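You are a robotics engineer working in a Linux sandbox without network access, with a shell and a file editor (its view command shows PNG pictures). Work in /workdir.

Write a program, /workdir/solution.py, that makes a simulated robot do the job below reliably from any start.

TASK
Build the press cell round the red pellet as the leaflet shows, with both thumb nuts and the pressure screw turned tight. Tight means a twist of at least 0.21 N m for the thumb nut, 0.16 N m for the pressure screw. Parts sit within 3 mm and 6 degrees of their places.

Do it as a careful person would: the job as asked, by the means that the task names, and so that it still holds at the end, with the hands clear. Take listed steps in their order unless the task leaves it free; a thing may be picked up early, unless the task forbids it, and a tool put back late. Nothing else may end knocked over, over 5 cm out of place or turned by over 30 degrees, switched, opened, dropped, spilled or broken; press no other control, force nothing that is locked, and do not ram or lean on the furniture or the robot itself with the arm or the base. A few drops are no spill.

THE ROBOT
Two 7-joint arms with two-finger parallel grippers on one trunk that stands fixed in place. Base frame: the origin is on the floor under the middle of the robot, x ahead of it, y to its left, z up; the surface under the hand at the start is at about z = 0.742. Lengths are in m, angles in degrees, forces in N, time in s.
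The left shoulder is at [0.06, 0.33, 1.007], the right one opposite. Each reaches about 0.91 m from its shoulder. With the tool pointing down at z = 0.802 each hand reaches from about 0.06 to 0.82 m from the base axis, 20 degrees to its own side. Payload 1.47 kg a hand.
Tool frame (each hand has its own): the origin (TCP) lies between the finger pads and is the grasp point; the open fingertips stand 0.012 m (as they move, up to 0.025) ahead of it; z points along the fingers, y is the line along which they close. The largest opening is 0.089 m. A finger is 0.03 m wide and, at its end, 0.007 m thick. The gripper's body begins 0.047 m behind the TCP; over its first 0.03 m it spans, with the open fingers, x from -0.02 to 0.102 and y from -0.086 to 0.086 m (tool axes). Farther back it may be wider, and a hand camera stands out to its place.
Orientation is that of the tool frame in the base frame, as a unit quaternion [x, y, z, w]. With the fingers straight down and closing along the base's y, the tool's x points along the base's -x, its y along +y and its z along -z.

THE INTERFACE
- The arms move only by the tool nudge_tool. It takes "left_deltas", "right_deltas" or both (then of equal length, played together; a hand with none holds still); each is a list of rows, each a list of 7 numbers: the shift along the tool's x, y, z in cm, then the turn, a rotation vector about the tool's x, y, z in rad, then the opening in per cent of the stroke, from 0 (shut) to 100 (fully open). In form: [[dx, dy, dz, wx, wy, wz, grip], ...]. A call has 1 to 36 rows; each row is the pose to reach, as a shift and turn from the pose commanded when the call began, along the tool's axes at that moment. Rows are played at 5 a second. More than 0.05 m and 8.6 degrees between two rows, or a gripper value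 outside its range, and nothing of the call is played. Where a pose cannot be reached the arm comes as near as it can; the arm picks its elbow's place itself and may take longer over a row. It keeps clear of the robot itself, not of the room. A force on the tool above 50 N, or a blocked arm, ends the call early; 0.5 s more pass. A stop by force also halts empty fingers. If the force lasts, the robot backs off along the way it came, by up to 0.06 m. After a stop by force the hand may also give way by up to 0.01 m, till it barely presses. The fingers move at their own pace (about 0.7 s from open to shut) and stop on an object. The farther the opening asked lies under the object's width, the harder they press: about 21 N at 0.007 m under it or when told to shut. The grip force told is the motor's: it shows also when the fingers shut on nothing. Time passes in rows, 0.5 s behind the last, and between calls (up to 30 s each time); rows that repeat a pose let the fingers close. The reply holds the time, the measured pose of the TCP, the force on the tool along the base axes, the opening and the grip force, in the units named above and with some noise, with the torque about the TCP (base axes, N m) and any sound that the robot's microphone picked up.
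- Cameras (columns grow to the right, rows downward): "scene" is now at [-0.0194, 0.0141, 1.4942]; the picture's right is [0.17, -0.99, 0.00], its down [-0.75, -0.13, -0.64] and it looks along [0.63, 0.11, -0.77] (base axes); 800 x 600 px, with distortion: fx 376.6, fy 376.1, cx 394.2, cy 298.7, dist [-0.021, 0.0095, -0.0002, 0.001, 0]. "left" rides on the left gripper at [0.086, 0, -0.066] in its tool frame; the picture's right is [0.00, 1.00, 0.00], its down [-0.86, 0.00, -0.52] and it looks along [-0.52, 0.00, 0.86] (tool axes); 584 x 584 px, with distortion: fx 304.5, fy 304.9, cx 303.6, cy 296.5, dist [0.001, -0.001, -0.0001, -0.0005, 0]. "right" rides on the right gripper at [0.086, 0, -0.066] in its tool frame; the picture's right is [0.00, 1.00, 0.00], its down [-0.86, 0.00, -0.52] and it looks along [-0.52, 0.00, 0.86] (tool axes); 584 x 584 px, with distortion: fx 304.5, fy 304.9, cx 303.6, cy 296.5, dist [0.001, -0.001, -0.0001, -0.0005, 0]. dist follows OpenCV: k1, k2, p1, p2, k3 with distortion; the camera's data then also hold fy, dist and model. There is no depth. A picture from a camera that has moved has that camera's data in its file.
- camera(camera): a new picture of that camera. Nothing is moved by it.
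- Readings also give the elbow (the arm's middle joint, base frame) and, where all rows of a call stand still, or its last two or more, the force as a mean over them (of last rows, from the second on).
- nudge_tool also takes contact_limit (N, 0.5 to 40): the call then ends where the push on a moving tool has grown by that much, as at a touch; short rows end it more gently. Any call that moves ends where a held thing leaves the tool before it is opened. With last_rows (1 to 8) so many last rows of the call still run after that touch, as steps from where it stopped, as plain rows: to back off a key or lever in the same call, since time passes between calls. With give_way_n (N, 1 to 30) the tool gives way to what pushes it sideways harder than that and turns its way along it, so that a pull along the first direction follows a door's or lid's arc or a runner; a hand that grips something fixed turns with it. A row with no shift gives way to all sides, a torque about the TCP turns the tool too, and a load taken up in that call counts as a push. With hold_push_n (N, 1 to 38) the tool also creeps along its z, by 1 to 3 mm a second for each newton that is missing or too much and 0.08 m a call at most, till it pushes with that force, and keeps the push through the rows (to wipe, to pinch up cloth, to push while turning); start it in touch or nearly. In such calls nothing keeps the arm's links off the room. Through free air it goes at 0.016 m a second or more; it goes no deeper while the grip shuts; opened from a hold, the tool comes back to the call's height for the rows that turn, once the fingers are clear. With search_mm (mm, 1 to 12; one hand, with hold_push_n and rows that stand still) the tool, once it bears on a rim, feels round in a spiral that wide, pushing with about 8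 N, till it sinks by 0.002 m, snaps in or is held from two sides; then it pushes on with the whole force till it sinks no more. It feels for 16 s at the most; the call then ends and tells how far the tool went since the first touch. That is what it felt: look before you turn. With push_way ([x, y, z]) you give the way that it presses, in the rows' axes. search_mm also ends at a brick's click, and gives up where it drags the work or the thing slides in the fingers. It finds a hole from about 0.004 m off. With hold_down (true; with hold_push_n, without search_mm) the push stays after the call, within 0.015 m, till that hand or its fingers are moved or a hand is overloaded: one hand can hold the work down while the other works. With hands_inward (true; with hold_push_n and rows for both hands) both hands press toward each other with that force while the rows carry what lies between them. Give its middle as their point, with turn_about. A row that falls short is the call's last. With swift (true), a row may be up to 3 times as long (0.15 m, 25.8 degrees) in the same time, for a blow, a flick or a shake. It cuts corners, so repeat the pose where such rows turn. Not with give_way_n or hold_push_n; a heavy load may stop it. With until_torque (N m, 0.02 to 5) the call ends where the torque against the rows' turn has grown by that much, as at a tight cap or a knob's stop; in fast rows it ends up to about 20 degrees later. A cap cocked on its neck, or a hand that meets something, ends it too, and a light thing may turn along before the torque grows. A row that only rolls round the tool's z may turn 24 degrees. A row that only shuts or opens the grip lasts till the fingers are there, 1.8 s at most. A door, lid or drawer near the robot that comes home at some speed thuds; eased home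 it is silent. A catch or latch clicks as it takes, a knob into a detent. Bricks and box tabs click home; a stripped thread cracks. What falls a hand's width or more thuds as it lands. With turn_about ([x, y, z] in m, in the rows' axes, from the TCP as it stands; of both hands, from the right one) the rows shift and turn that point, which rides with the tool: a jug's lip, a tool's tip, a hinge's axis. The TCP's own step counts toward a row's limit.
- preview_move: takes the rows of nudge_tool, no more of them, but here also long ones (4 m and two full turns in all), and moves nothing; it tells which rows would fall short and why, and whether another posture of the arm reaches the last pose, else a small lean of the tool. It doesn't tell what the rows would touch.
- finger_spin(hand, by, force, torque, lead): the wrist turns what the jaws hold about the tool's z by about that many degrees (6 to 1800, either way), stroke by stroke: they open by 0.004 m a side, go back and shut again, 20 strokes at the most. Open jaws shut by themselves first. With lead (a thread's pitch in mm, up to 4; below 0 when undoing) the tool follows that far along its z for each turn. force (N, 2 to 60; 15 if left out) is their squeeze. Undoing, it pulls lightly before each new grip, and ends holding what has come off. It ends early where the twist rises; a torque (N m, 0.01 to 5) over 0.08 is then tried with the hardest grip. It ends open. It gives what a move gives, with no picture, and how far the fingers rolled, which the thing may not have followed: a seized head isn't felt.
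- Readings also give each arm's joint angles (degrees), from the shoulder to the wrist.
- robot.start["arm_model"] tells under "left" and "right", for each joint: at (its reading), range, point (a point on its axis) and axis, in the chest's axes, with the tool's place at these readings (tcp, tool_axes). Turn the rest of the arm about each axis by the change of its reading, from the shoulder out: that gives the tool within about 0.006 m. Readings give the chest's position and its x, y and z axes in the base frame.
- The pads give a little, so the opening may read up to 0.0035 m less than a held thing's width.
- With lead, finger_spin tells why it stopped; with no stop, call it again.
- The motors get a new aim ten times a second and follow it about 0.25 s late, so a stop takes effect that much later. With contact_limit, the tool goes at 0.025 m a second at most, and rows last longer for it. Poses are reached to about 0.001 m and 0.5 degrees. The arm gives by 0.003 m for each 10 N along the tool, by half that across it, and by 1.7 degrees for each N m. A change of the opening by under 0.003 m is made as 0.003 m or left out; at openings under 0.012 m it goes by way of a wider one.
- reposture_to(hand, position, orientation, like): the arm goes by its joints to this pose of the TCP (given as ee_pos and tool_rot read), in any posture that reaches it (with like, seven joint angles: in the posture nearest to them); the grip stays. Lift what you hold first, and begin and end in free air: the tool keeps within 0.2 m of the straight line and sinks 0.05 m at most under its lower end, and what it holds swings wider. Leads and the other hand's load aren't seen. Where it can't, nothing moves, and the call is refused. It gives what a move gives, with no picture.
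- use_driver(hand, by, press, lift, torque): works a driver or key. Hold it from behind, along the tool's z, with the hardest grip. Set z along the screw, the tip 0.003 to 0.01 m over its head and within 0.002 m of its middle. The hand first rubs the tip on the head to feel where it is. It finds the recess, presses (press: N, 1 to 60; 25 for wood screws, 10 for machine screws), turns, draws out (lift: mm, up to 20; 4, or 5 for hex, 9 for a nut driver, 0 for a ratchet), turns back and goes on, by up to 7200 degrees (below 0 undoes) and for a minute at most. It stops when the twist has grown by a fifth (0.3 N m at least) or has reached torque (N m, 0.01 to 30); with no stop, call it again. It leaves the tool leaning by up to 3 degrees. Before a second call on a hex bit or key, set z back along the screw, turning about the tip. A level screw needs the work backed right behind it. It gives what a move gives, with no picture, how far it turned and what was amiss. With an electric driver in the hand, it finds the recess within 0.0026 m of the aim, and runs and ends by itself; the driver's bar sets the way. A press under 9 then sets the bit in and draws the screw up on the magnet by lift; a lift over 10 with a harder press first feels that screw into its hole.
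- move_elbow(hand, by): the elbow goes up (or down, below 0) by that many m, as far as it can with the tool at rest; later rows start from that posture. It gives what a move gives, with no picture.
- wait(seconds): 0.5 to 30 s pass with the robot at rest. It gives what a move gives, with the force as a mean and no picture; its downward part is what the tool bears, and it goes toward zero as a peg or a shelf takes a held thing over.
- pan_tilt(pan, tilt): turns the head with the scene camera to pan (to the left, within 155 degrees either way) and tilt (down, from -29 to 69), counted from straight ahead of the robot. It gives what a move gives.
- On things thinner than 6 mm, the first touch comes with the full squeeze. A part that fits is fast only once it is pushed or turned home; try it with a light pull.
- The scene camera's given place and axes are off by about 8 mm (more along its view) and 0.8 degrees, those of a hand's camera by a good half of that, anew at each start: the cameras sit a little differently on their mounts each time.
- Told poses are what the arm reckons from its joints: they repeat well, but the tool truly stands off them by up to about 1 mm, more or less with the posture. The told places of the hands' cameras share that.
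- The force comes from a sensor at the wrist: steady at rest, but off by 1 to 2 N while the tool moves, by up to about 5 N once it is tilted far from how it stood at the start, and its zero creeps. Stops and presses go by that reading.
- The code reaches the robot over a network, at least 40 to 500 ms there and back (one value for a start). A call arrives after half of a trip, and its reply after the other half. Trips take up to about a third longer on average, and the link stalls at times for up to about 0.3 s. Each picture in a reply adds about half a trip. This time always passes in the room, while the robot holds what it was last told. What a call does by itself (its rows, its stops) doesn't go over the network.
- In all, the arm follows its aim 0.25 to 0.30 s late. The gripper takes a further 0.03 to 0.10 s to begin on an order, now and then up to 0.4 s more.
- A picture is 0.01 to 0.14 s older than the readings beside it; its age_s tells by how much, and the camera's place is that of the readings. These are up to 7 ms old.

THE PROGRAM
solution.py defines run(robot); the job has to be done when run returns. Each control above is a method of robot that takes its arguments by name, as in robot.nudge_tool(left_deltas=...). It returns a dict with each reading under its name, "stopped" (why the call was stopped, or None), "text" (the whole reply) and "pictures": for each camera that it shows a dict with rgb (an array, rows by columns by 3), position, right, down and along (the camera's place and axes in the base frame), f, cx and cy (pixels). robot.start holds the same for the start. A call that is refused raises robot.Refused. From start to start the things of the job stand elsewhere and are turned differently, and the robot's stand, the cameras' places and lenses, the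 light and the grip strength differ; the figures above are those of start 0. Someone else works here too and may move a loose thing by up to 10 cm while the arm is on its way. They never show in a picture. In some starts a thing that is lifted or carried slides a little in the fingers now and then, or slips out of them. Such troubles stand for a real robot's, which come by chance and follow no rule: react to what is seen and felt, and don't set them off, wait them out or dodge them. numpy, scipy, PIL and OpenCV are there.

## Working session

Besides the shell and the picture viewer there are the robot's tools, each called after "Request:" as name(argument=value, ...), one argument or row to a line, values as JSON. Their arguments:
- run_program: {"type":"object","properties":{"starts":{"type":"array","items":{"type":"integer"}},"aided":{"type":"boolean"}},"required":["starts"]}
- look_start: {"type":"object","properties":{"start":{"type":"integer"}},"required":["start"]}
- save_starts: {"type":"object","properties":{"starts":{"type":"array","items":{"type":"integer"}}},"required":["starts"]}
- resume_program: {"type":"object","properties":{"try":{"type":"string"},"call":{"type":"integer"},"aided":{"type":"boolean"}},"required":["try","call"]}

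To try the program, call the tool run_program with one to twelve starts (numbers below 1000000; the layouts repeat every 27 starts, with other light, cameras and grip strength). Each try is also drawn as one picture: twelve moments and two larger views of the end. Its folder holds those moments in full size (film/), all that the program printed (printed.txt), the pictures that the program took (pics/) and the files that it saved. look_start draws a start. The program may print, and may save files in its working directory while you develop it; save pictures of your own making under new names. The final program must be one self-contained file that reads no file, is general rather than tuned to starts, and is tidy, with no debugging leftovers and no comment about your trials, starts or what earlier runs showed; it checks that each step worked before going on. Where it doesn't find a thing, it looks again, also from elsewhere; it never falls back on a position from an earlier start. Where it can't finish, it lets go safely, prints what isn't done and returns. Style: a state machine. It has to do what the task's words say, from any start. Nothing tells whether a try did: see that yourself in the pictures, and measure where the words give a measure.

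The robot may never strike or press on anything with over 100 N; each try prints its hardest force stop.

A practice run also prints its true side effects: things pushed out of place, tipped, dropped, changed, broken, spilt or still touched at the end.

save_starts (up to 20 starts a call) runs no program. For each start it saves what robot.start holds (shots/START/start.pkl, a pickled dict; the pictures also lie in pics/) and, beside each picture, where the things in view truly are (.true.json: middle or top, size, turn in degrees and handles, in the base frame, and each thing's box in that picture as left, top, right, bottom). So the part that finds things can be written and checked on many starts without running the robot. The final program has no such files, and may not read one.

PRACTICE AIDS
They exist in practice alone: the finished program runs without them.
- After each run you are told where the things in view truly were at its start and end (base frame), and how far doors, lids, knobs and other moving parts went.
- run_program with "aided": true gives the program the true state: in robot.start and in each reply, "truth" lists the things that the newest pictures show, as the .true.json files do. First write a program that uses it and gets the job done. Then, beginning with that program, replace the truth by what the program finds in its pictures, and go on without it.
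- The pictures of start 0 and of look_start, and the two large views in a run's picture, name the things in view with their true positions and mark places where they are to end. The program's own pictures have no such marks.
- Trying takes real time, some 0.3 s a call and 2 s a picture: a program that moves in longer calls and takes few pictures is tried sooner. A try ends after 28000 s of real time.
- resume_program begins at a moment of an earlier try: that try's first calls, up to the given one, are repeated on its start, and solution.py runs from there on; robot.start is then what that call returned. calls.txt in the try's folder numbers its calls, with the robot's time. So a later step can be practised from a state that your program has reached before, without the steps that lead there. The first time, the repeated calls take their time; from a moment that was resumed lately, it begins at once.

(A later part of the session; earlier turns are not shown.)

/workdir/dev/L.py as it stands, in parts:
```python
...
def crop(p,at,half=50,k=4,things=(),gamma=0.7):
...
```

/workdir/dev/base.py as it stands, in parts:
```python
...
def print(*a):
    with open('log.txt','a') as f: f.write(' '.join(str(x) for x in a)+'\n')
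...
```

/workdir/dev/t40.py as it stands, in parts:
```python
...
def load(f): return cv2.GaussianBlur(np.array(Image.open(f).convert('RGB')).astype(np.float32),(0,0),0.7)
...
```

Request:
run_program(
  starts=[212,213,214,215,216,217,218,219,220,221,222,223],
)

```text
start 212: the program ran to its end; ended at 1388 s after 538 calls; force stops 0; side effects: none; picture: runs/054_start212/film.png
truly, at the start (base frame, m): press cell frame middle [0.629, -0.011, 0.809], turned -9.0 degrees; white insulator middle [0.619, 0.245, 0.753], turned -89.0 degrees; steel anvil middle [0.68, 0.308, 0.759], turned -89.0 degrees; beige sleeve middle [0.619, 0.183, 0.763], turned -89.0 degrees; blue jacket middle [0.742, 0.309, 0.758], turned -89.0 degrees; red pellet middle [0.681, 0.246, 0.751], turned -89.0 degrees; brass plunger middle [0.743, 0.185, 0.761], turned -89.0 degrees; black insulator middle [0.618, 0.307, 0.753], turned -89.0 degrees; blue bridge middle [0.755, -0.22, 0.755], turned -90.0 degrees; thick washer middle [0.693, -0.158, 0.755], turned -90.0 degrees; thick washer middle [0.693, -0.22, 0.755], turned -90.0 degrees; thumb nut middle [0.635, -0.158, 0.753], turned 90.0 degrees; thumb nut middle [0.635, -0.22, 0.753], turned 90.0 degrees; pressure screw middle [0.693, -0.282, 0.771], turned 90.0 degrees; blue lab t-shirt middle [0.536, -0.771, 0.781], its own corners (two of the hem, then the upper outer ends) [[0.672, -0.815, 0.742], [0.535, -0.789, 0.741], [0.622, -0.694, 0.743], [0.605, -0.85, 0.741]], the middle of its top edge [0.396, -0.762, 0.749], 13% lying open; grey piston tray middle [0.681, 0.246, 0.75], turned -89.0 degrees
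truly, at the end (base frame, m): press cell frame middle [0.498, -0.01, 0.809], turned -9.0 degrees; white insulator middle [0.498, -0.01, 0.761], turned -140.0 degrees; beige sleeve middle [0.499, -0.01, 0.792], turned -132.0 degrees; blue jacket middle [0.499, -0.01, 0.791], turned -146.0 degrees; black insulator middle [0.499, -0.01, 0.832], turned -143.0 degrees; blue bridge middle [0.499, -0.01, 0.857], turned -9.0 degrees; thick washer middle [0.568, -0.021, 0.862], turned -116.0 degrees; thumb nut middle [0.567, -0.021, 0.871], turned 94.0 degrees; thumb nut middle [0.429, 0.001, 0.871], turned 43.0 degrees; pressure screw middle [0.499, -0.01, 0.865], turned 129.0 degrees; towel middle [0.625, 0.582, 0.759], its own corners [[0.586, 0.51, 0.743], [0.549, 0.605, 0.743], [0.596, 0.728, 0.743], [0.759, 0.551, 0.743]], 34% lying open; grey piston tray middle [0.68, 0.246, 0.75], turned -89.0 degrees; white clamp tray middle [0.695, -0.22, 0.753], turned -90.0 degrees; blue lab t-shirt middle [0.536, -0.771, 0.781], its own corners (two of the hem, then the upper outer ends) [[0.672, -0.815, 0.742], [0.535, -0.789, 0.741], [0.622, -0.694, 0.743], [0.605, -0.85, 0.741]], the middle of its top edge [0.396, -0.762, 0.749], 13% lying open

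start 213: the program ran to its end; ended at 1321 s after 524 calls; force stops 0; side effects: none; picture: runs/054_start213/film.png
truly, at the start (base frame, m): press cell frame middle [0.581, 0.004, 0.809], turned -100.0 degrees; white insulator middle [0.585, 0.27, 0.753], turned -96.0 degrees; steel anvil middle [0.653, 0.325, 0.759], turned -96.0 degrees; beige sleeve middle [0.578, 0.208, 0.763], turned -96.0 degrees; blue jacket middle [0.715, 0.318, 0.758], turned -96.0 degrees; red pellet middle [0.646, 0.263, 0.751], turned -96.0 degrees; brass plunger middle [0.701, 0.195, 0.761], turned -96.0 degrees; black insulator middle [0.592, 0.331, 0.753], turned -96.0 degrees; blue bridge middle [0.697, -0.213, 0.755], turned -88.0 degrees; thick washer middle [0.633, -0.153, 0.755], turned -88.0 degrees; thick washer middle [0.635, -0.215, 0.755], turned -88.0 degrees; thumb nut middle [0.575, -0.155, 0.753], turned 92.0 degrees; thumb nut middle [0.577, -0.217, 0.753], turned 92.0 degrees; pressure screw middle [0.638, -0.277, 0.771], turned 92.0 degrees; white clamp tray middle [0.637, -0.215, 0.753], turned -88.0 degrees; grey piston tray middle [0.646, 0.263, 0.75], turned -96.0 degrees
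truly, at the end (base frame, m): press cell frame middle [0.49, 0.011, 0.809], turned -167.0 degrees; white insulator middle [0.49, 0.011, 0.761], turned -124.0 degrees; beige sleeve middle [0.489, 0.011, 0.792], turned -118.0 degrees; blue jacket middle [0.49, 0.011, 0.791], turned -124.0 degrees; black insulator middle [0.49, 0.011, 0.832], turned -133.0 degrees; blue bridge middle [0.49, 0.012, 0.857], turned -167.0 degrees; thumb nut middle [0.422, -0.005, 0.871], turned 112.0 degrees; thumb nut middle [0.558, 0.027, 0.871], turned 37.0 degrees; pressure screw middle [0.49, 0.012, 0.865], turned 135.0 degrees; towel middle [0.575, 0.582, 0.759], its own corners [[0.536, 0.51, 0.743], [0.499, 0.605, 0.743], [0.546, 0.728, 0.743], [0.709, 0.551, 0.743]], 34% lying open; grey piston tray middle [0.646, 0.263, 0.75], turned -96.0 degrees; white clamp tray middle [0.637, -0.215, 0.753], turned -88.0 degrees; blue lab t-shirt middle [0.486, -0.771, 0.781], its own corners (two of the hem, then the upper outer ends) [[0.622, -0.815, 0.742], [0.485, -0.789, 0.741], [0.572, -0.694, 0.743], [0.555, -0.85, 0.741]], the middle of its top edge [0.346, -0.762, 0.749], 13% lying open

start 214: the program ran to its end; ended at 1449 s after 532 calls; force stops 0; side effects: none; picture: runs/054_start214/film.png
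truly, at the start (base frame, m): press cell frame middle [0.579, 0.117, 0.809], turned -78.0 degrees; white insulator middle [0.591, 0.355, 0.753], turned -92.0 degrees; steel anvil middle [0.655, 0.415, 0.759], turned -92.0 degrees; beige sleeve middle [0.588, 0.293, 0.763], turned -92.0 degrees; blue jacket middle [0.717, 0.413, 0.758], turned -92.0 degrees; red pellet middle [0.652, 0.353, 0.751], turned -92.0 degrees; brass plunger middle [0.712, 0.289, 0.761], turned -92.0 degrees; black insulator middle [0.593, 0.417, 0.753], turned -92.0 degrees; blue bridge middle [0.713, -0.127, 0.755], turned -91.0 degrees; thick washer middle [0.652, -0.064, 0.755], turned -91.0 degrees; thick washer middle [0.651, -0.126, 0.755], turned -91.0 degrees; thumb nut middle [0.594, -0.063, 0.753], turned 89.0 degrees; thumb nut middle [0.593, -0.125, 0.753], turned 89.0 degrees; pressure screw middle [0.65, -0.188, 0.771], turned 89.0 degrees; white clamp tray middle [0.653, -0.126, 0.753], turned -91.0 degrees; towel middle [0.575, 0.682, 0.759], its own corners [[0.536, 0.609, 0.743], [0.499, 0.705, 0.743], [0.546, 0.828, 0.743], [0.709, 0.651, 0.743]], 34% lying open
truly, at the end (base frame, m): press cell frame middle [0.488, 0.047, 0.809], turned 32.0 degrees; white insulator middle [0.487, 0.047, 0.761], turned -107.0 degrees; beige sleeve middle [0.487, 0.046, 0.792], turned -104.0 degrees; blue jacket middle [0.488, 0.047, 0.791], turned -114.0 degrees; black insulator middle [0.488, 0.046, 0.832], turned -135.0 degrees; blue bridge middle [0.488, 0.046, 0.857], turned -149.0 degrees; thick washer middle [0.547, 0.084, 0.862], turned 38.0 degrees; thumb nut middle [0.547, 0.083, 0.871], turned 41.0 degrees; thumb nut middle [0.428, 0.01, 0.871], turned 110.0 degrees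; pressure screw middle [0.488, 0.046, 0.865], turned 118.0 degrees; blue lab t-shirt middle [0.485, -0.671, 0.781], its own corners (two of the hem, then the upper outer ends) [[0.621, -0.715, 0.742], [0.485, -0.689, 0.741], [0.571, -0.594, 0.743], [0.555, -0.75, 0.741]], the middle of its top edge [0.345, -0.662, 0.749], 13% lying open; grey piston tray middle [0.653, 0.353, 0.75], turned -92.0 degrees; towel middle [0.575, 0.682, 0.759], its own corners [[0.536, 0.609, 0.743], [0.499, 0.705, 0.743], [0.546, 0.828, 0.743], [0.709, 0.651, 0.743]], 34% lying open; white clamp tray middle [0.653, -0.126, 0.753], turned -91.0 degrees

start 215: the program ran to its end; ended at 1366 s after 550 calls; force stops 0; side effects: none; picture: runs/054_start215/film.png
truly, at the start (base frame, m): press cell frame middle [0.665, 0.016, 0.809], turned 30.0 degrees; white insulator middle [0.616, 0.245, 0.753], turned -89.0 degrees; steel anvil middle [0.677, 0.309, 0.759], turned -89.0 degrees; beige sleeve middle [0.618, 0.183, 0.763], turned -89.0 degrees; blue jacket middle [0.739, 0.31, 0.758], turned -89.0 degrees; red pellet middle [0.678, 0.247, 0.751], turned -89.0 degrees; brass plunger middle [0.742, 0.187, 0.761], turned -89.0 degrees; black insulator middle [0.615, 0.307, 0.753], turned -89.0 degrees; blue bridge middle [0.75, -0.224, 0.755], turned -86.0 degrees; thick washer middle [0.684, -0.167, 0.755], turned -86.0 degrees; thick washer middle [0.688, -0.228, 0.755], turned -86.0 degrees; thumb nut middle [0.626, -0.171, 0.753], turned 94.0 degrees; thumb nut middle [0.631, -0.233, 0.753], turned 94.0 degrees; pressure screw middle [0.693, -0.29, 0.771], turned 94.0 degrees; grey piston tray middle [0.678, 0.247, 0.75], turned -89.0 degrees; white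 clamp tray middle [0.69, -0.228, 0.753], turned -86.0 degrees
truly, at the end (base frame, m): press cell frame middle [0.497, -0.001, 0.809], turned 1.0 degrees; white insulator middle [0.498, -0.001, 0.761], turned -136.0 degrees; beige sleeve middle [0.498, -0.002, 0.792], turned -121.0 degrees; blue jacket middle [0.498, -0.002, 0.791], turned -135.0 degrees; black insulator middle [0.498, -0.001, 0.832], turned -133.0 degrees; blue bridge middle [0.497, -0.001, 0.857], turned 1.0 degrees; thumb nut middle [0.427, -0.002, 0.871], turned 109.0 degrees; thumb nut middle [0.567, -0.001, 0.871], turned 37.0 degrees; pressure screw middle [0.497, -0.001, 0.865], turned 138.0 degrees; towel middle [0.625, 0.582, 0.759], its own corners [[0.586, 0.51, 0.743], [0.549, 0.605, 0.743], [0.596, 0.728, 0.743], [0.759, 0.551, 0.743]], 34% lying open; grey piston tray middle [0.678, 0.247, 0.75], turned -89.0 degrees; white clamp tray middle [0.69, -0.228, 0.753], turned -86.0 degrees; blue lab t-shirt middle [0.536, -0.771, 0.781], its own corners (two of the hem, then the upper outer ends) [[0.672, -0.815, 0.742], [0.535, -0.789, 0.741], [0.622, -0.694, 0.743], [0.605, -0.85, 0.741]], the middle of its top edge [0.396, -0.762, 0.749], 13% lying open

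start 216: the program ran to its end; ended at 1256 s after 531 calls; force stops 0; side effects: none; picture: runs/054_start216/film.png
truly, at the start (base frame, m): press cell frame middle [0.574, 0.082, 0.809], turned 172.0 degrees; white insulator middle [0.57, 0.315, 0.753], turned -88.0 degrees; steel anvil middle [0.63, 0.379, 0.759], turned -88.0 degrees; beige sleeve middle [0.572, 0.253, 0.763], turned -88.0 degrees; blue jacket middle [0.692, 0.381, 0.758], turned -88.0 degrees; red pellet middle [0.632, 0.317, 0.751], turned -88.0 degrees; brass plunger middle [0.696, 0.257, 0.761], turned -88.0 degrees; black insulator middle [0.568, 0.377, 0.753], turned -88.0 degrees; blue bridge middle [0.71, -0.175, 0.755], turned -91.0 degrees; thick washer middle [0.649, -0.112, 0.755], turned -91.0 degrees; thick washer middle [0.648, -0.174, 0.755], turned -91.0 degrees; thumb nut middle [0.591, -0.111, 0.753], turned 89.0 degrees; thumb nut middle [0.59, -0.173, 0.753], turned 89.0 degrees; pressure screw middle [0.647, -0.236, 0.771], turned 89.0 degrees; grey piston tray middle [0.632, 0.317, 0.75], turned -88.0 degrees
truly, at the end (base frame, m): press cell frame middle [0.491, 0.039, 0.809], turned -153.0 degrees; white insulator middle [0.491, 0.039, 0.761], turned -99.0 degrees; beige sleeve middle [0.491, 0.04, 0.792], turned -101.0 degrees; blue jacket middle [0.491, 0.039, 0.791], turned -109.0 degrees; black insulator middle [0.491, 0.04, 0.832], turned -133.0 degrees; blue bridge middle [0.491, 0.038, 0.857], turned -153.0 degrees; thumb nut middle [0.553, 0.071, 0.871], turned 98.0 degrees; thumb nut middle [0.429, 0.007, 0.871], turned 46.0 degrees; pressure screw middle [0.491, 0.038, 0.865], turned 126.0 degrees; grey piston tray middle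 [0.632, 0.317, 0.75], turned -88.0 degrees; towel middle [0.575, 0.632, 0.759], its own corners [[0.536, 0.559, 0.743], [0.499, 0.655, 0.743], [0.546, 0.778, 0.743], [0.709, 0.601, 0.743]], 34% lying open; blue lab t-shirt middle [0.485, -0.721, 0.781], its own corners (two of the hem, then the upper outer ends) [[0.621, -0.765, 0.742], [0.485, -0.739, 0.741], [0.571, -0.644, 0.743], [0.555, -0.8, 0.741]], the middle of its top edge [0.345, -0.712, 0.749], 13% lying open; white clamp tray middle [0.65, -0.174, 0.753], turned -91.0 degrees

start 217: the program ran to its end; ended at 1205 s after 542 calls; force stops 0; side effects: none; picture: runs/054_start217/film.png
truly, at the start (base frame, m): press cell frame middle [0.624, 0.031, 0.809], turned -149.0 degrees; white insulator middle [0.576, 0.32, 0.753], turned -92.0 degrees; steel anvil middle [0.64, 0.38, 0.759], turned -92.0 degrees; beige sleeve middle [0.574, 0.258, 0.763], turned -92.0 degrees; blue jacket middle [0.702, 0.378, 0.758], turned -92.0 degrees; red pellet middle [0.638, 0.318, 0.751], turned -92.0 degrees; brass plunger middle [0.698, 0.254, 0.761], turned -92.0 degrees; black insulator middle [0.578, 0.382, 0.753], turned -92.0 degrees; blue bridge middle [0.705, -0.17, 0.755], turned -90.0 degrees; thick washer middle [0.643, -0.108, 0.755], turned -90.0 degrees; thick washer middle [0.643, -0.17, 0.755], turned -90.0 degrees; thumb nut middle [0.585, -0.108, 0.753], turned 90.0 degrees; thumb nut middle [0.585, -0.17, 0.753], turned 90.0 degrees; pressure screw middle [0.643, -0.232, 0.771], turned 90.0 degrees; white clamp tray middle [0.645, -0.17, 0.753], turned -90.0 degrees; grey piston tray middle [0.638, 0.318, 0.75], turned -92.0 degrees
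truly, at the end (base frame, m): press cell frame middle [0.5, 0.012, 0.809], turned -171.0 degrees; white insulator middle [0.5, 0.012, 0.761], turned -133.0 degrees; beige sleeve middle [0.5, 0.012, 0.792], turned -125.0 degrees; blue jacket middle [0.499, 0.012, 0.791], turned -135.0 degrees; black insulator middle [0.5, 0.013, 0.832], turned -135.0 degrees; blue bridge middle [0.5, 0.012, 0.857], turned 9.0 degrees; thick washer middle [0.431, 0.001, 0.862], turned -101.0 degrees; thumb nut middle [0.431, 0.001, 0.871], turned 125.0 degrees; thumb nut middle [0.569, 0.023, 0.871], turned 36.0 degrees; pressure screw middle [0.5, 0.012, 0.865], turned 153.0 degrees; grey piston tray middle [0.638, 0.318, 0.75], turned -92.0 degrees; towel middle [0.575, 0.632, 0.759], its own corners [[0.536, 0.56, 0.743], [0.499, 0.655, 0.743], [0.546, 0.778, 0.743], [0.709, 0.601, 0.743]], 34% lying open; blue lab t-shirt middle [0.486, -0.721, 0.781], its own corners (two of the hem, then the upper outer ends) [[0.622, -0.765, 0.742], [0.485, -0.739, 0.741], [0.572, -0.644, 0.743], [0.555, -0.8, 0.741]], the middle of its top edge [0.346, -0.712, 0.749], 13% lying open; white clamp tray middle [0.645, -0.17, 0.753], turned -90.0 degrees

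start 218: the program ran to its end; ended at 1207 s after 517 calls; force stops 0; side effects: none; picture: runs/054_start218/film.png
truly, at the start (base frame, m): press cell frame middle [0.563, 0.029, 0.809], turned -2.0 degrees; white insulator middle [0.584, 0.31, 0.753], turned -85.0 degrees; steel anvil middle [0.64, 0.377, 0.759], turned -85.0 degrees; beige sleeve middle [0.589, 0.248, 0.763], turned -85.0 degrees; blue jacket middle [0.702, 0.383, 0.758], turned -85.0 degrees; red pellet middle [0.645, 0.316, 0.751], turned -85.0 degrees; brass plunger middle [0.713, 0.259, 0.761], turned -85.0 degrees; black insulator middle [0.578, 0.372, 0.753], turned -85.0 degrees; blue bridge middle [0.695, -0.16, 0.755], turned -91.0 degrees; thick washer middle [0.634, -0.097, 0.755], turned -91.0 degrees; thick washer middle [0.633, -0.159, 0.755], turned -91.0 degrees; thumb nut middle [0.576, -0.096, 0.753], turned 89.0 degrees; thumb nut middle [0.575, -0.158, 0.753], turned 89.0 degrees; pressure screw middle [0.632, -0.221, 0.771], turned 89.0 degrees; white clamp tray middle [0.635, -0.159, 0.753], turned -91.0 degrees; grey piston tray middle [0.645, 0.316, 0.75], turned -85.0 degrees
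truly, at the end (base frame, m): press cell frame middle [0.497, 0.015, 0.809], turned 11.0 degrees; white insulator middle [0.498, 0.015, 0.761], turned -124.0 degrees; beige sleeve middle [0.498, 0.016, 0.792], turned -112.0 degrees; blue jacket middle [0.498, 0.016, 0.791], turned -125.0 degrees; black insulator middle [0.497, 0.015, 0.832], turned -125.0 degrees; blue bridge middle [0.497, 0.016, 0.857], turned 11.0 degrees; thick washer middle [0.428, 0.001, 0.862], turned -122.0 degrees; thumb nut middle [0.429, 0.002, 0.871], turned -66.0 degrees; thumb nut middle [0.566, 0.029, 0.871], turned 38.0 degrees; pressure screw middle [0.497, 0.016, 0.865], turned 118.0 degrees; grey piston tray middle [0.645, 0.315, 0.75], turned -85.0 degrees; towel middle [0.575, 0.632, 0.759], its own corners [[0.536, 0.559, 0.743], [0.499, 0.655, 0.743], [0.546, 0.778, 0.743], [0.709, 0.601, 0.743]], 34% lying open; blue lab t-shirt middle [0.485, -0.721, 0.781], its own corners (two of the hem, then the upper outer ends) [[0.621, -0.765, 0.742], [0.485, -0.739, 0.741], [0.571, -0.644, 0.743], [0.555, -0.8, 0.741]], the middle of its top edge [0.345, -0.712, 0.749], 13% lying open; white clamp tray middle [0.635, -0.159, 0.753], turned -91.0 degrees

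start 219: the program ran to its end; ended at 1324 s after 553 calls; force stops 0; side effects: none; picture: runs/054_start219/film.png
truly, at the start (base frame, m): press cell frame middle [0.57, 0.079, 0.809], turned -19.0 degrees; white insulator middle [0.587, 0.361, 0.753], turned -94.0 degrees; steel anvil middle [0.653, 0.418, 0.759], turned -94.0 degrees; beige sleeve middle [0.582, 0.299, 0.763], turned -94.0 degrees; blue jacket middle [0.715, 0.413, 0.758], turned -94.0 degrees; red pellet middle [0.648, 0.356, 0.751], turned -94.0 degrees; brass plunger middle [0.705, 0.29, 0.761], turned -94.0 degrees; black insulator middle [0.591, 0.423, 0.753], turned -94.0 degrees; blue bridge middle [0.705, -0.12, 0.755], turned -90.0 degrees; thick washer middle [0.643, -0.058, 0.755], turned -90.0 degrees; thick washer middle [0.643, -0.12, 0.755], turned -90.0 degrees; thumb nut middle [0.585, -0.058, 0.753], turned 90.0 degrees; thumb nut middle [0.585, -0.12, 0.753], turned 90.0 degrees; pressure screw middle [0.643, -0.182, 0.771], turned 90.0 degrees; grey piston tray middle [0.648, 0.356, 0.75], turned -94.0 degrees; white clamp tray middle [0.645, -0.12, 0.753], turned -90.0 degrees
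truly, at the end (base frame, m): press cell frame middle [0.493, 0.037, 0.809], turned 25.0 degrees; white insulator middle [0.493, 0.038, 0.761], turned -115.0 degrees; beige sleeve middle [0.493, 0.038, 0.792], turned -114.0 degrees; blue jacket middle [0.493, 0.038, 0.791], turned -124.0 degrees; black insulator middle [0.493, 0.038, 0.832], turned -138.0 degrees; blue bridge middle [0.492, 0.038, 0.857], turned -155.0 degrees; thick washer middle [0.429, 0.009, 0.862], turned 40.0 degrees; thumb nut middle [0.556, 0.066, 0.871], turned 117.0 degrees; thumb nut middle [0.429, 0.008, 0.871], turned 46.0 degrees; pressure screw middle [0.492, 0.038, 0.865], turned 118.0 degrees; blue lab t-shirt middle [0.486, -0.671, 0.781], its own corners (two of the hem, then the upper outer ends) [[0.622, -0.715, 0.742], [0.485, -0.689, 0.741], [0.572, -0.594, 0.743], [0.555, -0.75, 0.741]], the middle of its top edge [0.346, -0.662, 0.749], 13% lying open; grey piston tray middle [0.648, 0.356, 0.75], turned -94.0 degrees; towel middle [0.575, 0.682, 0.759], its own corners [[0.536, 0.61, 0.743], [0.499, 0.705, 0.743], [0.546, 0.828, 0.743], [0.709, 0.651, 0.743]], 34% lying open; white clamp tray middle [0.645, -0.12, 0.753], turned -90.0 degrees

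start 220: the program ran to its end; ended at 1371 s after 544 calls; force stops 0; side effects: none; picture: runs/054_start220/film.png
truly, at the start (base frame, m): press cell frame middle [0.632, 0.1, 0.809], turned -174.0 degrees; white insulator middle [0.624, 0.369, 0.753], turned -90.0 degrees; steel anvil middle [0.685, 0.431, 0.759], turned -90.0 degrees; beige sleeve middle [0.624, 0.307, 0.763], turned -90.0 degrees; blue jacket middle [0.747, 0.431, 0.758], turned -90.0 degrees; red pellet middle [0.686, 0.369, 0.751], turned -90.0 degrees; brass plunger middle [0.748, 0.307, 0.761], turned -90.0 degrees; black insulator middle [0.623, 0.431, 0.753], turned -90.0 degrees; blue bridge middle [0.75, -0.111, 0.755], turned -91.0 degrees; thick washer middle [0.689, -0.048, 0.755], turned -91.0 degrees; thick washer middle [0.688, -0.11, 0.755], turned -91.0 degrees; thumb nut middle [0.631, -0.047, 0.753], turned 89.0 degrees; thumb nut middle [0.63, -0.109, 0.753], turned 89.0 degrees; pressure screw middle [0.688, -0.172, 0.771], turned 89.0 degrees; grey piston tray middle [0.686, 0.369, 0.75], turned -90.0 degrees
truly, at the end (base frame, m): press cell frame middle [0.49, 0.048, 0.809], turned -148.0 degrees; white insulator middle [0.49, 0.048, 0.761], turned -107.0 degrees; beige sleeve middle [0.489, 0.047, 0.792], turned -106.0 degrees; blue jacket middle [0.489, 0.047, 0.791], turned -114.0 degrees; black insulator middle [0.489, 0.048, 0.832], turned -134.0 degrees; blue bridge middle [0.49, 0.049, 0.857], turned -148.0 degrees; thick washer middle [0.43, 0.011, 0.862], turned -112.0 degrees; thumb nut middle [0.43, 0.011, 0.871], turned 110.0 degrees; thumb nut middle [0.549, 0.086, 0.871], turned 40.0 degrees; pressure screw middle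 [0.49, 0.049, 0.865], turned 119.0 degrees; blue lab t-shirt middle [0.535, -0.671, 0.781], its own corners (two of the hem, then the upper outer ends) [[0.671, -0.715, 0.742], [0.535, -0.689, 0.741], [0.621, -0.594, 0.743], [0.605, -0.75, 0.741]], the middle of its top edge [0.395, -0.662, 0.749], 13% lying open; grey piston tray middle [0.686, 0.369, 0.75], turned -90.0 degrees; towel middle [0.625, 0.682, 0.759], its own corners [[0.586, 0.609, 0.743], [0.549, 0.705, 0.743], [0.596, 0.828, 0.743], [0.759, 0.651, 0.743]], 34% lying open

start 221: the program ran to its end; ended at 1225 s after 539 calls; force stops 0; side effects: none; picture: runs/054_start221/film.png
truly, at the start (base frame, m): press cell frame middle [0.648, 0.108, 0.809], turned 66.0 degrees; white insulator middle [0.566, 0.349, 0.753], turned -91.0 degrees; steel anvil middle [0.629, 0.41, 0.759], turned -91.0 degrees; beige sleeve middle [0.564, 0.287, 0.763], turned -91.0 degrees; blue jacket middle [0.691, 0.409, 0.758], turned -91.0 degrees; red pellet middle [0.628, 0.348, 0.751], turned -91.0 degrees; brass plunger middle [0.688, 0.285, 0.761], turned -91.0 degrees; black insulator middle [0.567, 0.411, 0.753], turned -91.0 degrees; blue bridge middle [0.702, -0.13, 0.755], turned -91.0 degrees; thick washer middle [0.641, -0.067, 0.755], turned -91.0 degrees; thick washer middle [0.64, -0.129, 0.755], turned -91.0 degrees; thumb nut middle [0.584, -0.065, 0.753], turned 89.0 degrees; thumb nut middle [0.582, -0.127, 0.753], turned 89.0 degrees; pressure screw middle [0.638, -0.191, 0.771], turned 89.0 degrees; grey piston tray middle [0.628, 0.348, 0.75], turned -91.0 degrees; white clamp tray middle [0.642, -0.129, 0.753], turned -91.0 degrees
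truly, at the end (base frame, m): press cell frame middle [0.486, 0.048, 0.809], turned 34.0 degrees; white insulator middle [0.487, 0.048, 0.761], turned -103.0 degrees; beige sleeve middle [0.487, 0.048, 0.792], turned -101.0 degrees; blue jacket middle [0.487, 0.048, 0.791], turned -109.0 degrees; black insulator middle [0.488, 0.049, 0.832], turned -134.0 degrees; blue bridge middle [0.487, 0.048, 0.857], turned -146.0 degrees; thick washer middle [0.428, 0.009, 0.862], turned -109.0 degrees; thumb nut middle [0.429, 0.009, 0.871], turned 110.0 degrees; thumb nut middle [0.544, 0.087, 0.871], turned 41.0 degrees; pressure screw middle [0.487, 0.048, 0.865], turned 124.0 degrees; grey piston tray middle [0.628, 0.348, 0.75], turned -91.0 degrees; blue lab t-shirt middle [0.486, -0.671, 0.781], its own corners (two of the hem, then the upper outer ends) [[0.622, -0.715, 0.742], [0.485, -0.689, 0.741], [0.572, -0.594, 0.743], [0.555, -0.75, 0.741]], the middle of its top edge [0.346, -0.662, 0.749], 13% lying open; towel middle [0.575, 0.682, 0.759], its own corners [[0.536, 0.61, 0.743], [0.499, 0.705, 0.743], [0.546, 0.828, 0.743], [0.709, 0.651, 0.743]], 34% lying open; white clamp tray middle [0.642, -0.129, 0.753], turned -91.0 degrees

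start 222: the program ran to its end; ended at 1285 s after 574 calls; force stops 0; side effects: none; picture: runs/054_start222/film.png
truly, at the start (base frame, m): press cell frame middle [0.64, -0.038, 0.809], turned 72.0 degrees; white insulator middle [0.64, 0.201, 0.753], turned -92.0 degrees; steel anvil middle [0.704, 0.261, 0.759], turned -92.0 degrees; beige sleeve middle [0.638, 0.139, 0.763], turned -92.0 degrees; blue jacket middle [0.766, 0.259, 0.758], turned -92.0 degrees; red pellet middle [0.702, 0.199, 0.751], turned -92.0 degrees; brass plunger middle [0.762, 0.135, 0.761], turned -92.0 degrees; black insulator middle [0.642, 0.263, 0.753], turned -92.0 degrees; blue bridge middle [0.755, -0.266, 0.755], turned -84.0 degrees; thick washer middle [0.687, -0.211, 0.755], turned -84.0 degrees; thick washer middle [0.694, -0.272, 0.755], turned -84.0 degrees; thumb nut middle [0.629, -0.217, 0.753], turned 96.0 degrees; thumb nut middle [0.636, -0.279, 0.753], turned 96.0 degrees; pressure screw middle [0.7, -0.334, 0.771], turned 96.0 degrees; blue lab t-shirt middle [0.536, -0.821, 0.781], its own corners (two of the hem, then the upper outer ends) [[0.672, -0.865, 0.742], [0.535, -0.839, 0.741], [0.622, -0.744, 0.743], [0.605, -0.9, 0.741]], the middle of its top edge [0.396, -0.812, 0.749], 13% lying open; grey piston tray middle [0.702, 0.199, 0.75], turned -92.0 degrees
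truly, at the end (base frame, m): press cell frame middle [0.493, -0.025, 0.809], turned -19.0 degrees; white insulator middle [0.493, -0.025, 0.761], turned -156.0 degrees; beige sleeve middle [0.492, -0.024, 0.792], turned -142.0 degrees; blue jacket middle [0.492, -0.024, 0.791], turned -156.0 degrees; black insulator middle [0.493, -0.025, 0.832], turned -151.0 degrees; blue bridge middle [0.493, -0.025, 0.857], turned -19.0 degrees; thick washer middle [0.426, -0.003, 0.862], turned -123.0 degrees; thumb nut middle [0.426, -0.003, 0.871], turned 123.0 degrees; thumb nut middle [0.559, -0.048, 0.871], turned 172.0 degrees; pressure screw middle [0.493, -0.025, 0.865], turned 137.0 degrees; towel middle [0.625, 0.532, 0.759], its own corners [[0.586, 0.46, 0.743], [0.549, 0.555, 0.743], [0.596, 0.678, 0.743], [0.759, 0.501, 0.743]], 34% lying open; white clamp tray middle [0.696, -0.272, 0.753], turned -84.0 degrees; grey piston tray middle [0.703, 0.199, 0.75], turned -92.0 degrees

start 223: the program ran to its end; ended at 1557 s after 572 calls; force stops 0; side effects: none; picture: runs/054_start223/film.png
truly, at the start (base frame, m): press cell frame middle [0.632, 0.046, 0.809], turned -31.0 degrees; white insulator middle [0.583, 0.255, 0.753], turned -90.0 degrees; steel anvil middle [0.645, 0.317, 0.759], turned -90.0 degrees; beige sleeve middle [0.583, 0.193, 0.763], turned -90.0 degrees; blue jacket middle [0.707, 0.317, 0.758], turned -90.0 degrees; red pellet middle [0.645, 0.255, 0.751], turned -90.0 degrees; brass plunger middle [0.707, 0.193, 0.761], turned -90.0 degrees; black insulator middle [0.583, 0.317, 0.753], turned -90.0 degrees; blue bridge middle [0.703, -0.243, 0.755], turned -98.0 degrees; thick washer middle [0.651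, -0.173, 0.755], turned -98.0 degrees; thick washer middle [0.642, -0.234, 0.755], turned -98.0 degrees; thumb nut middle [0.593, -0.165, 0.753], turned 82.0 degrees; thumb nut middle [0.585, -0.226, 0.753], turned 82.0 degrees; pressure screw middle [0.633, -0.296, 0.771], turned 82.0 degrees; towel middle [0.575, 0.582, 0.759], its own corners [[0.536, 0.509, 0.743], [0.499, 0.605, 0.743], [0.546, 0.728, 0.743], [0.709, 0.551, 0.743]], 34% lying open; white clamp tray middle [0.644, -0.235, 0.753], turned -98.0 degrees
truly, at the end (base frame, m): press cell frame middle [0.495, 0.029, 0.809], turned 18.0 degrees; white insulator middle [0.495, 0.029, 0.761], turned -115.0 degrees; beige sleeve middle [0.495, 0.029, 0.792], turned -105.0 degrees; blue jacket middle [0.495, 0.028, 0.791], turned -118.0 degrees; black insulator middle [0.495, 0.029, 0.832], turned -124.0 degrees; blue bridge middle [0.495, 0.028, 0.857], turned -163.0 degrees; thumb nut middle [0.561, 0.05, 0.871], turned 110.0 degrees; thumb nut middle [0.428, 0.007, 0.871], turned 47.0 degrees; pressure screw middle [0.495, 0.028, 0.865], turned 118.0 degrees; towel middle [0.575, 0.582, 0.759], its own corners [[0.536, 0.509, 0.743], [0.499, 0.605, 0.743], [0.546, 0.728, 0.743], [0.709, 0.551, 0.743]], 34% lying open; grey piston tray middle [0.645, 0.255, 0.75], turned -90.0 degrees; white clamp tray middle [0.647, -0.234, 0.753], turned -100.0 degrees; blue lab t-shirt middle [0.485, -0.771, 0.781], its own corners (two of the hem, then the upper outer ends) [[0.621, -0.815, 0.742], [0.485, -0.789, 0.741], [0.571, -0.694, 0.743], [0.555, -0.85, 0.741]], the middle of its top edge [0.345, -0.762, 0.749], 13% lying open
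```

```bash
cd /workdir && for s in $(seq 212 223); do echo -n "$s: waits $(grep -c wait runs/054_start$s/calls.txt) pics $(grep -c camera runs/054_start$s/calls.txt) printed: "; cat runs/054_start$s/printed.txt | head -3 | tr '\n' ' '; echo; done; python3 - <<'E'
from PIL import Image, ImageDraw
import glob,os
im=Image.new('RGB',(400*4,330*3))
for i,s in enumerate(range(212,224)):
    f=sorted(glob.glob(f'runs/054_start{s}/pics/*_right.png'),key=lambda f:int(os.path.basename(f).split('_')[0]))[-1]
    t=Image.open(f).crop((42,20,562,449)).resize((400,330)); ImageDraw.Draw(t).text((5,5),str(s),fill='yellow'); im.paste(t,(400*(i%4),330*(i//4)))
im.save('/tmp/m.png')
E
```

```text
212: waits 0 pics 135 printed: 
213: waits 0 pics 131 printed: 
214: waits 0 pics 133 printed: 
215: waits 1 pics 140 printed: 
216: waits 0 pics 134 printed: 
217: waits 0 pics 131 printed: 
218: waits 0 pics 131 printed: 
219: waits 0 pics 130 printed: 
220: waits 0 pics 130 printed: 
221: waits 0 pics 133 printed: 
222: waits 0 pics 136 printed: 
223: waits 0 pics 144 printed: 
```

View /tmp/m.png

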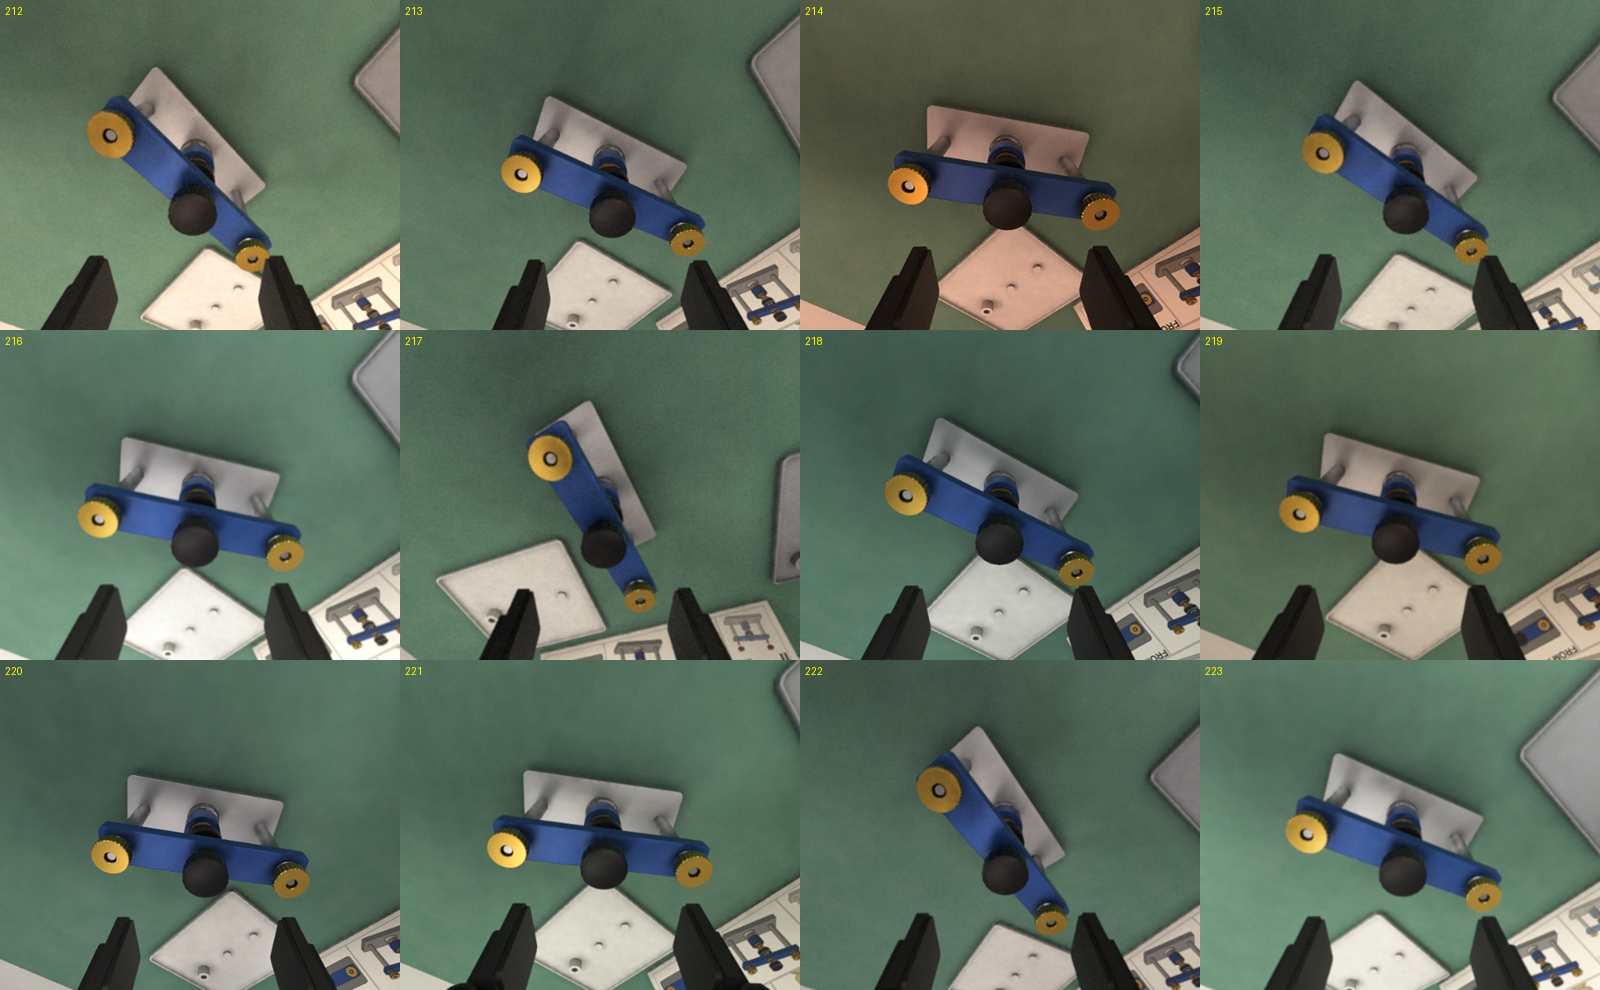

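View /workdir/runs/054_start223/film.png

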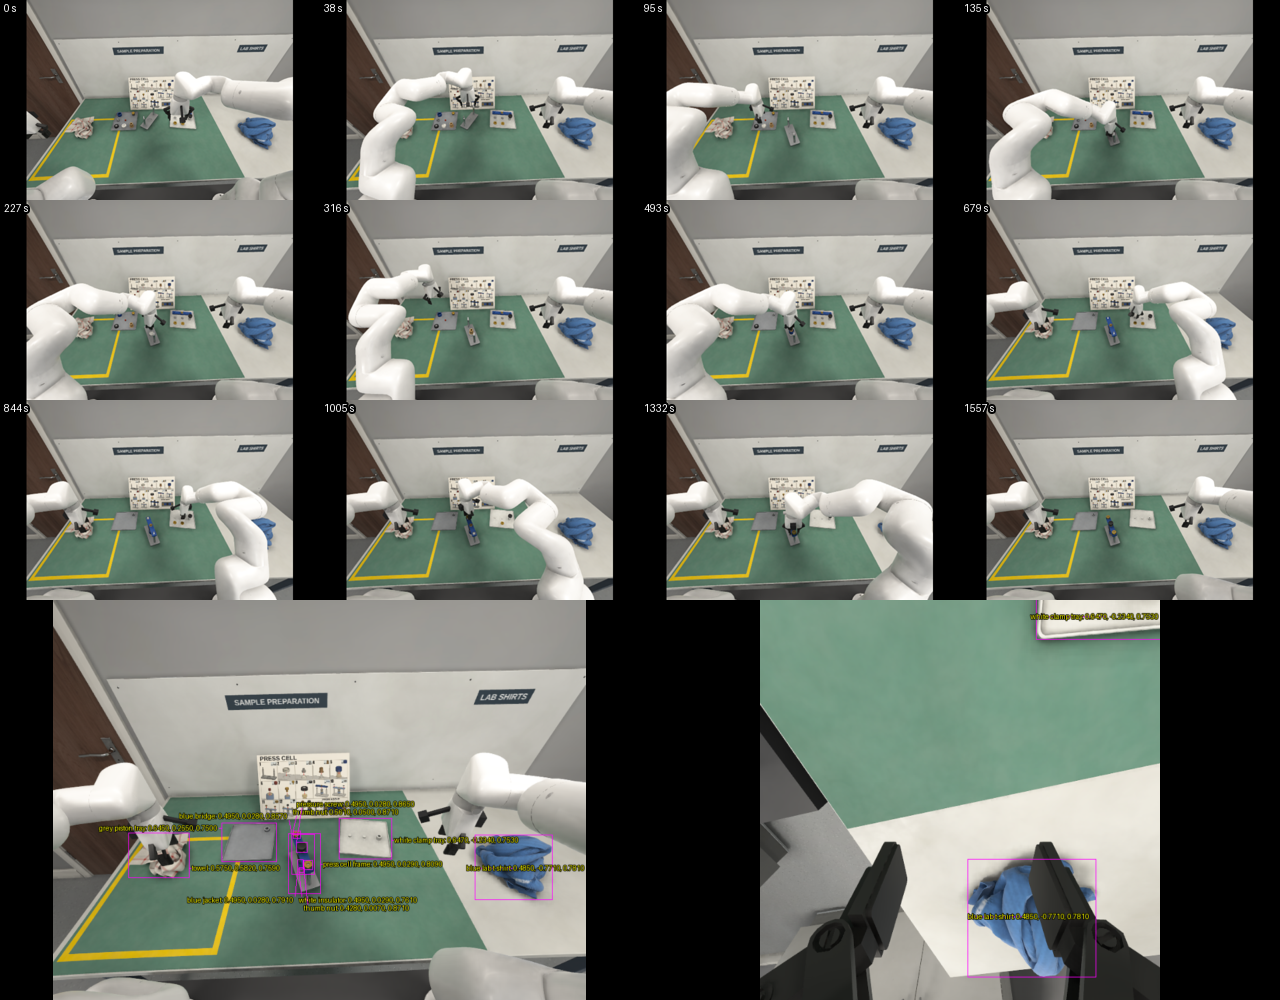

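```bash
cd /workdir && grep -n wait runs/054_start215/calls.txt; python3 - <<'E'
from PIL import Image, ImageDraw
import glob,os,json,re
def pics(s):
    fs=sorted(glob.glob(f'runs/054_start{s}/pics/*.png'),key=lambda f:int(os.path.basename(f).split('_')[0]))[3:]
    cams=[int(l.split()[0]) for l in open(f'runs/054_start{s}/calls.txt') if 'camera' in l]
    return list(zip(cams,fs))
w=[int(l.split()[0]) for l in open('runs/054_start215/calls.txt') if 'wait' in l][0]
P=pics(215); k=max(i for i,(c,f) in enumerate(P) if c<w); A=P[k-1:k+7]
P=[p for p in pics(223) if 'right' in p[1]][3:]
pos=lambda f: json.load(open(f[:-4]+'.json'))['position']
B=[p for p in P if pos(p[1])[2]<0.875]
print([(c,[round(x,3) for x in pos(f)]) for c,f in B])
print(len(P))
L=[p for p in P if 0.99<pos(p[1])[2]<1.01 and pos(p[1])[1]<-0.05]; print([c for c,f in L])
im=Image.new('RGB',(390*4,390*4))
for i,(c,f) in enumerate(A+L[:8]):
    t=Image.open(f).resize((390,390)); ImageDraw.Draw(t).text((5,5),f'{f[14:17]} c{c}',fill='yellow'); im.paste(t,(390*(i%4),390*(i//4)))
im.save('/tmp/m.png')
E
```

```text
408:408 720.7 s wait
[(317, [0.715, -0.156, 0.839]), (347, [0.583, -0.117, 0.841]), (416, [0.647, -0.146, 0.841]), (449, [0.611, -0.076, 0.843]), (491, [0.514, -0.174, 0.843]), (542, [0.629, -0.208, 0.874])]
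63
[304, 337, 366, 385, 399, 405, 436, 481, 530]
```

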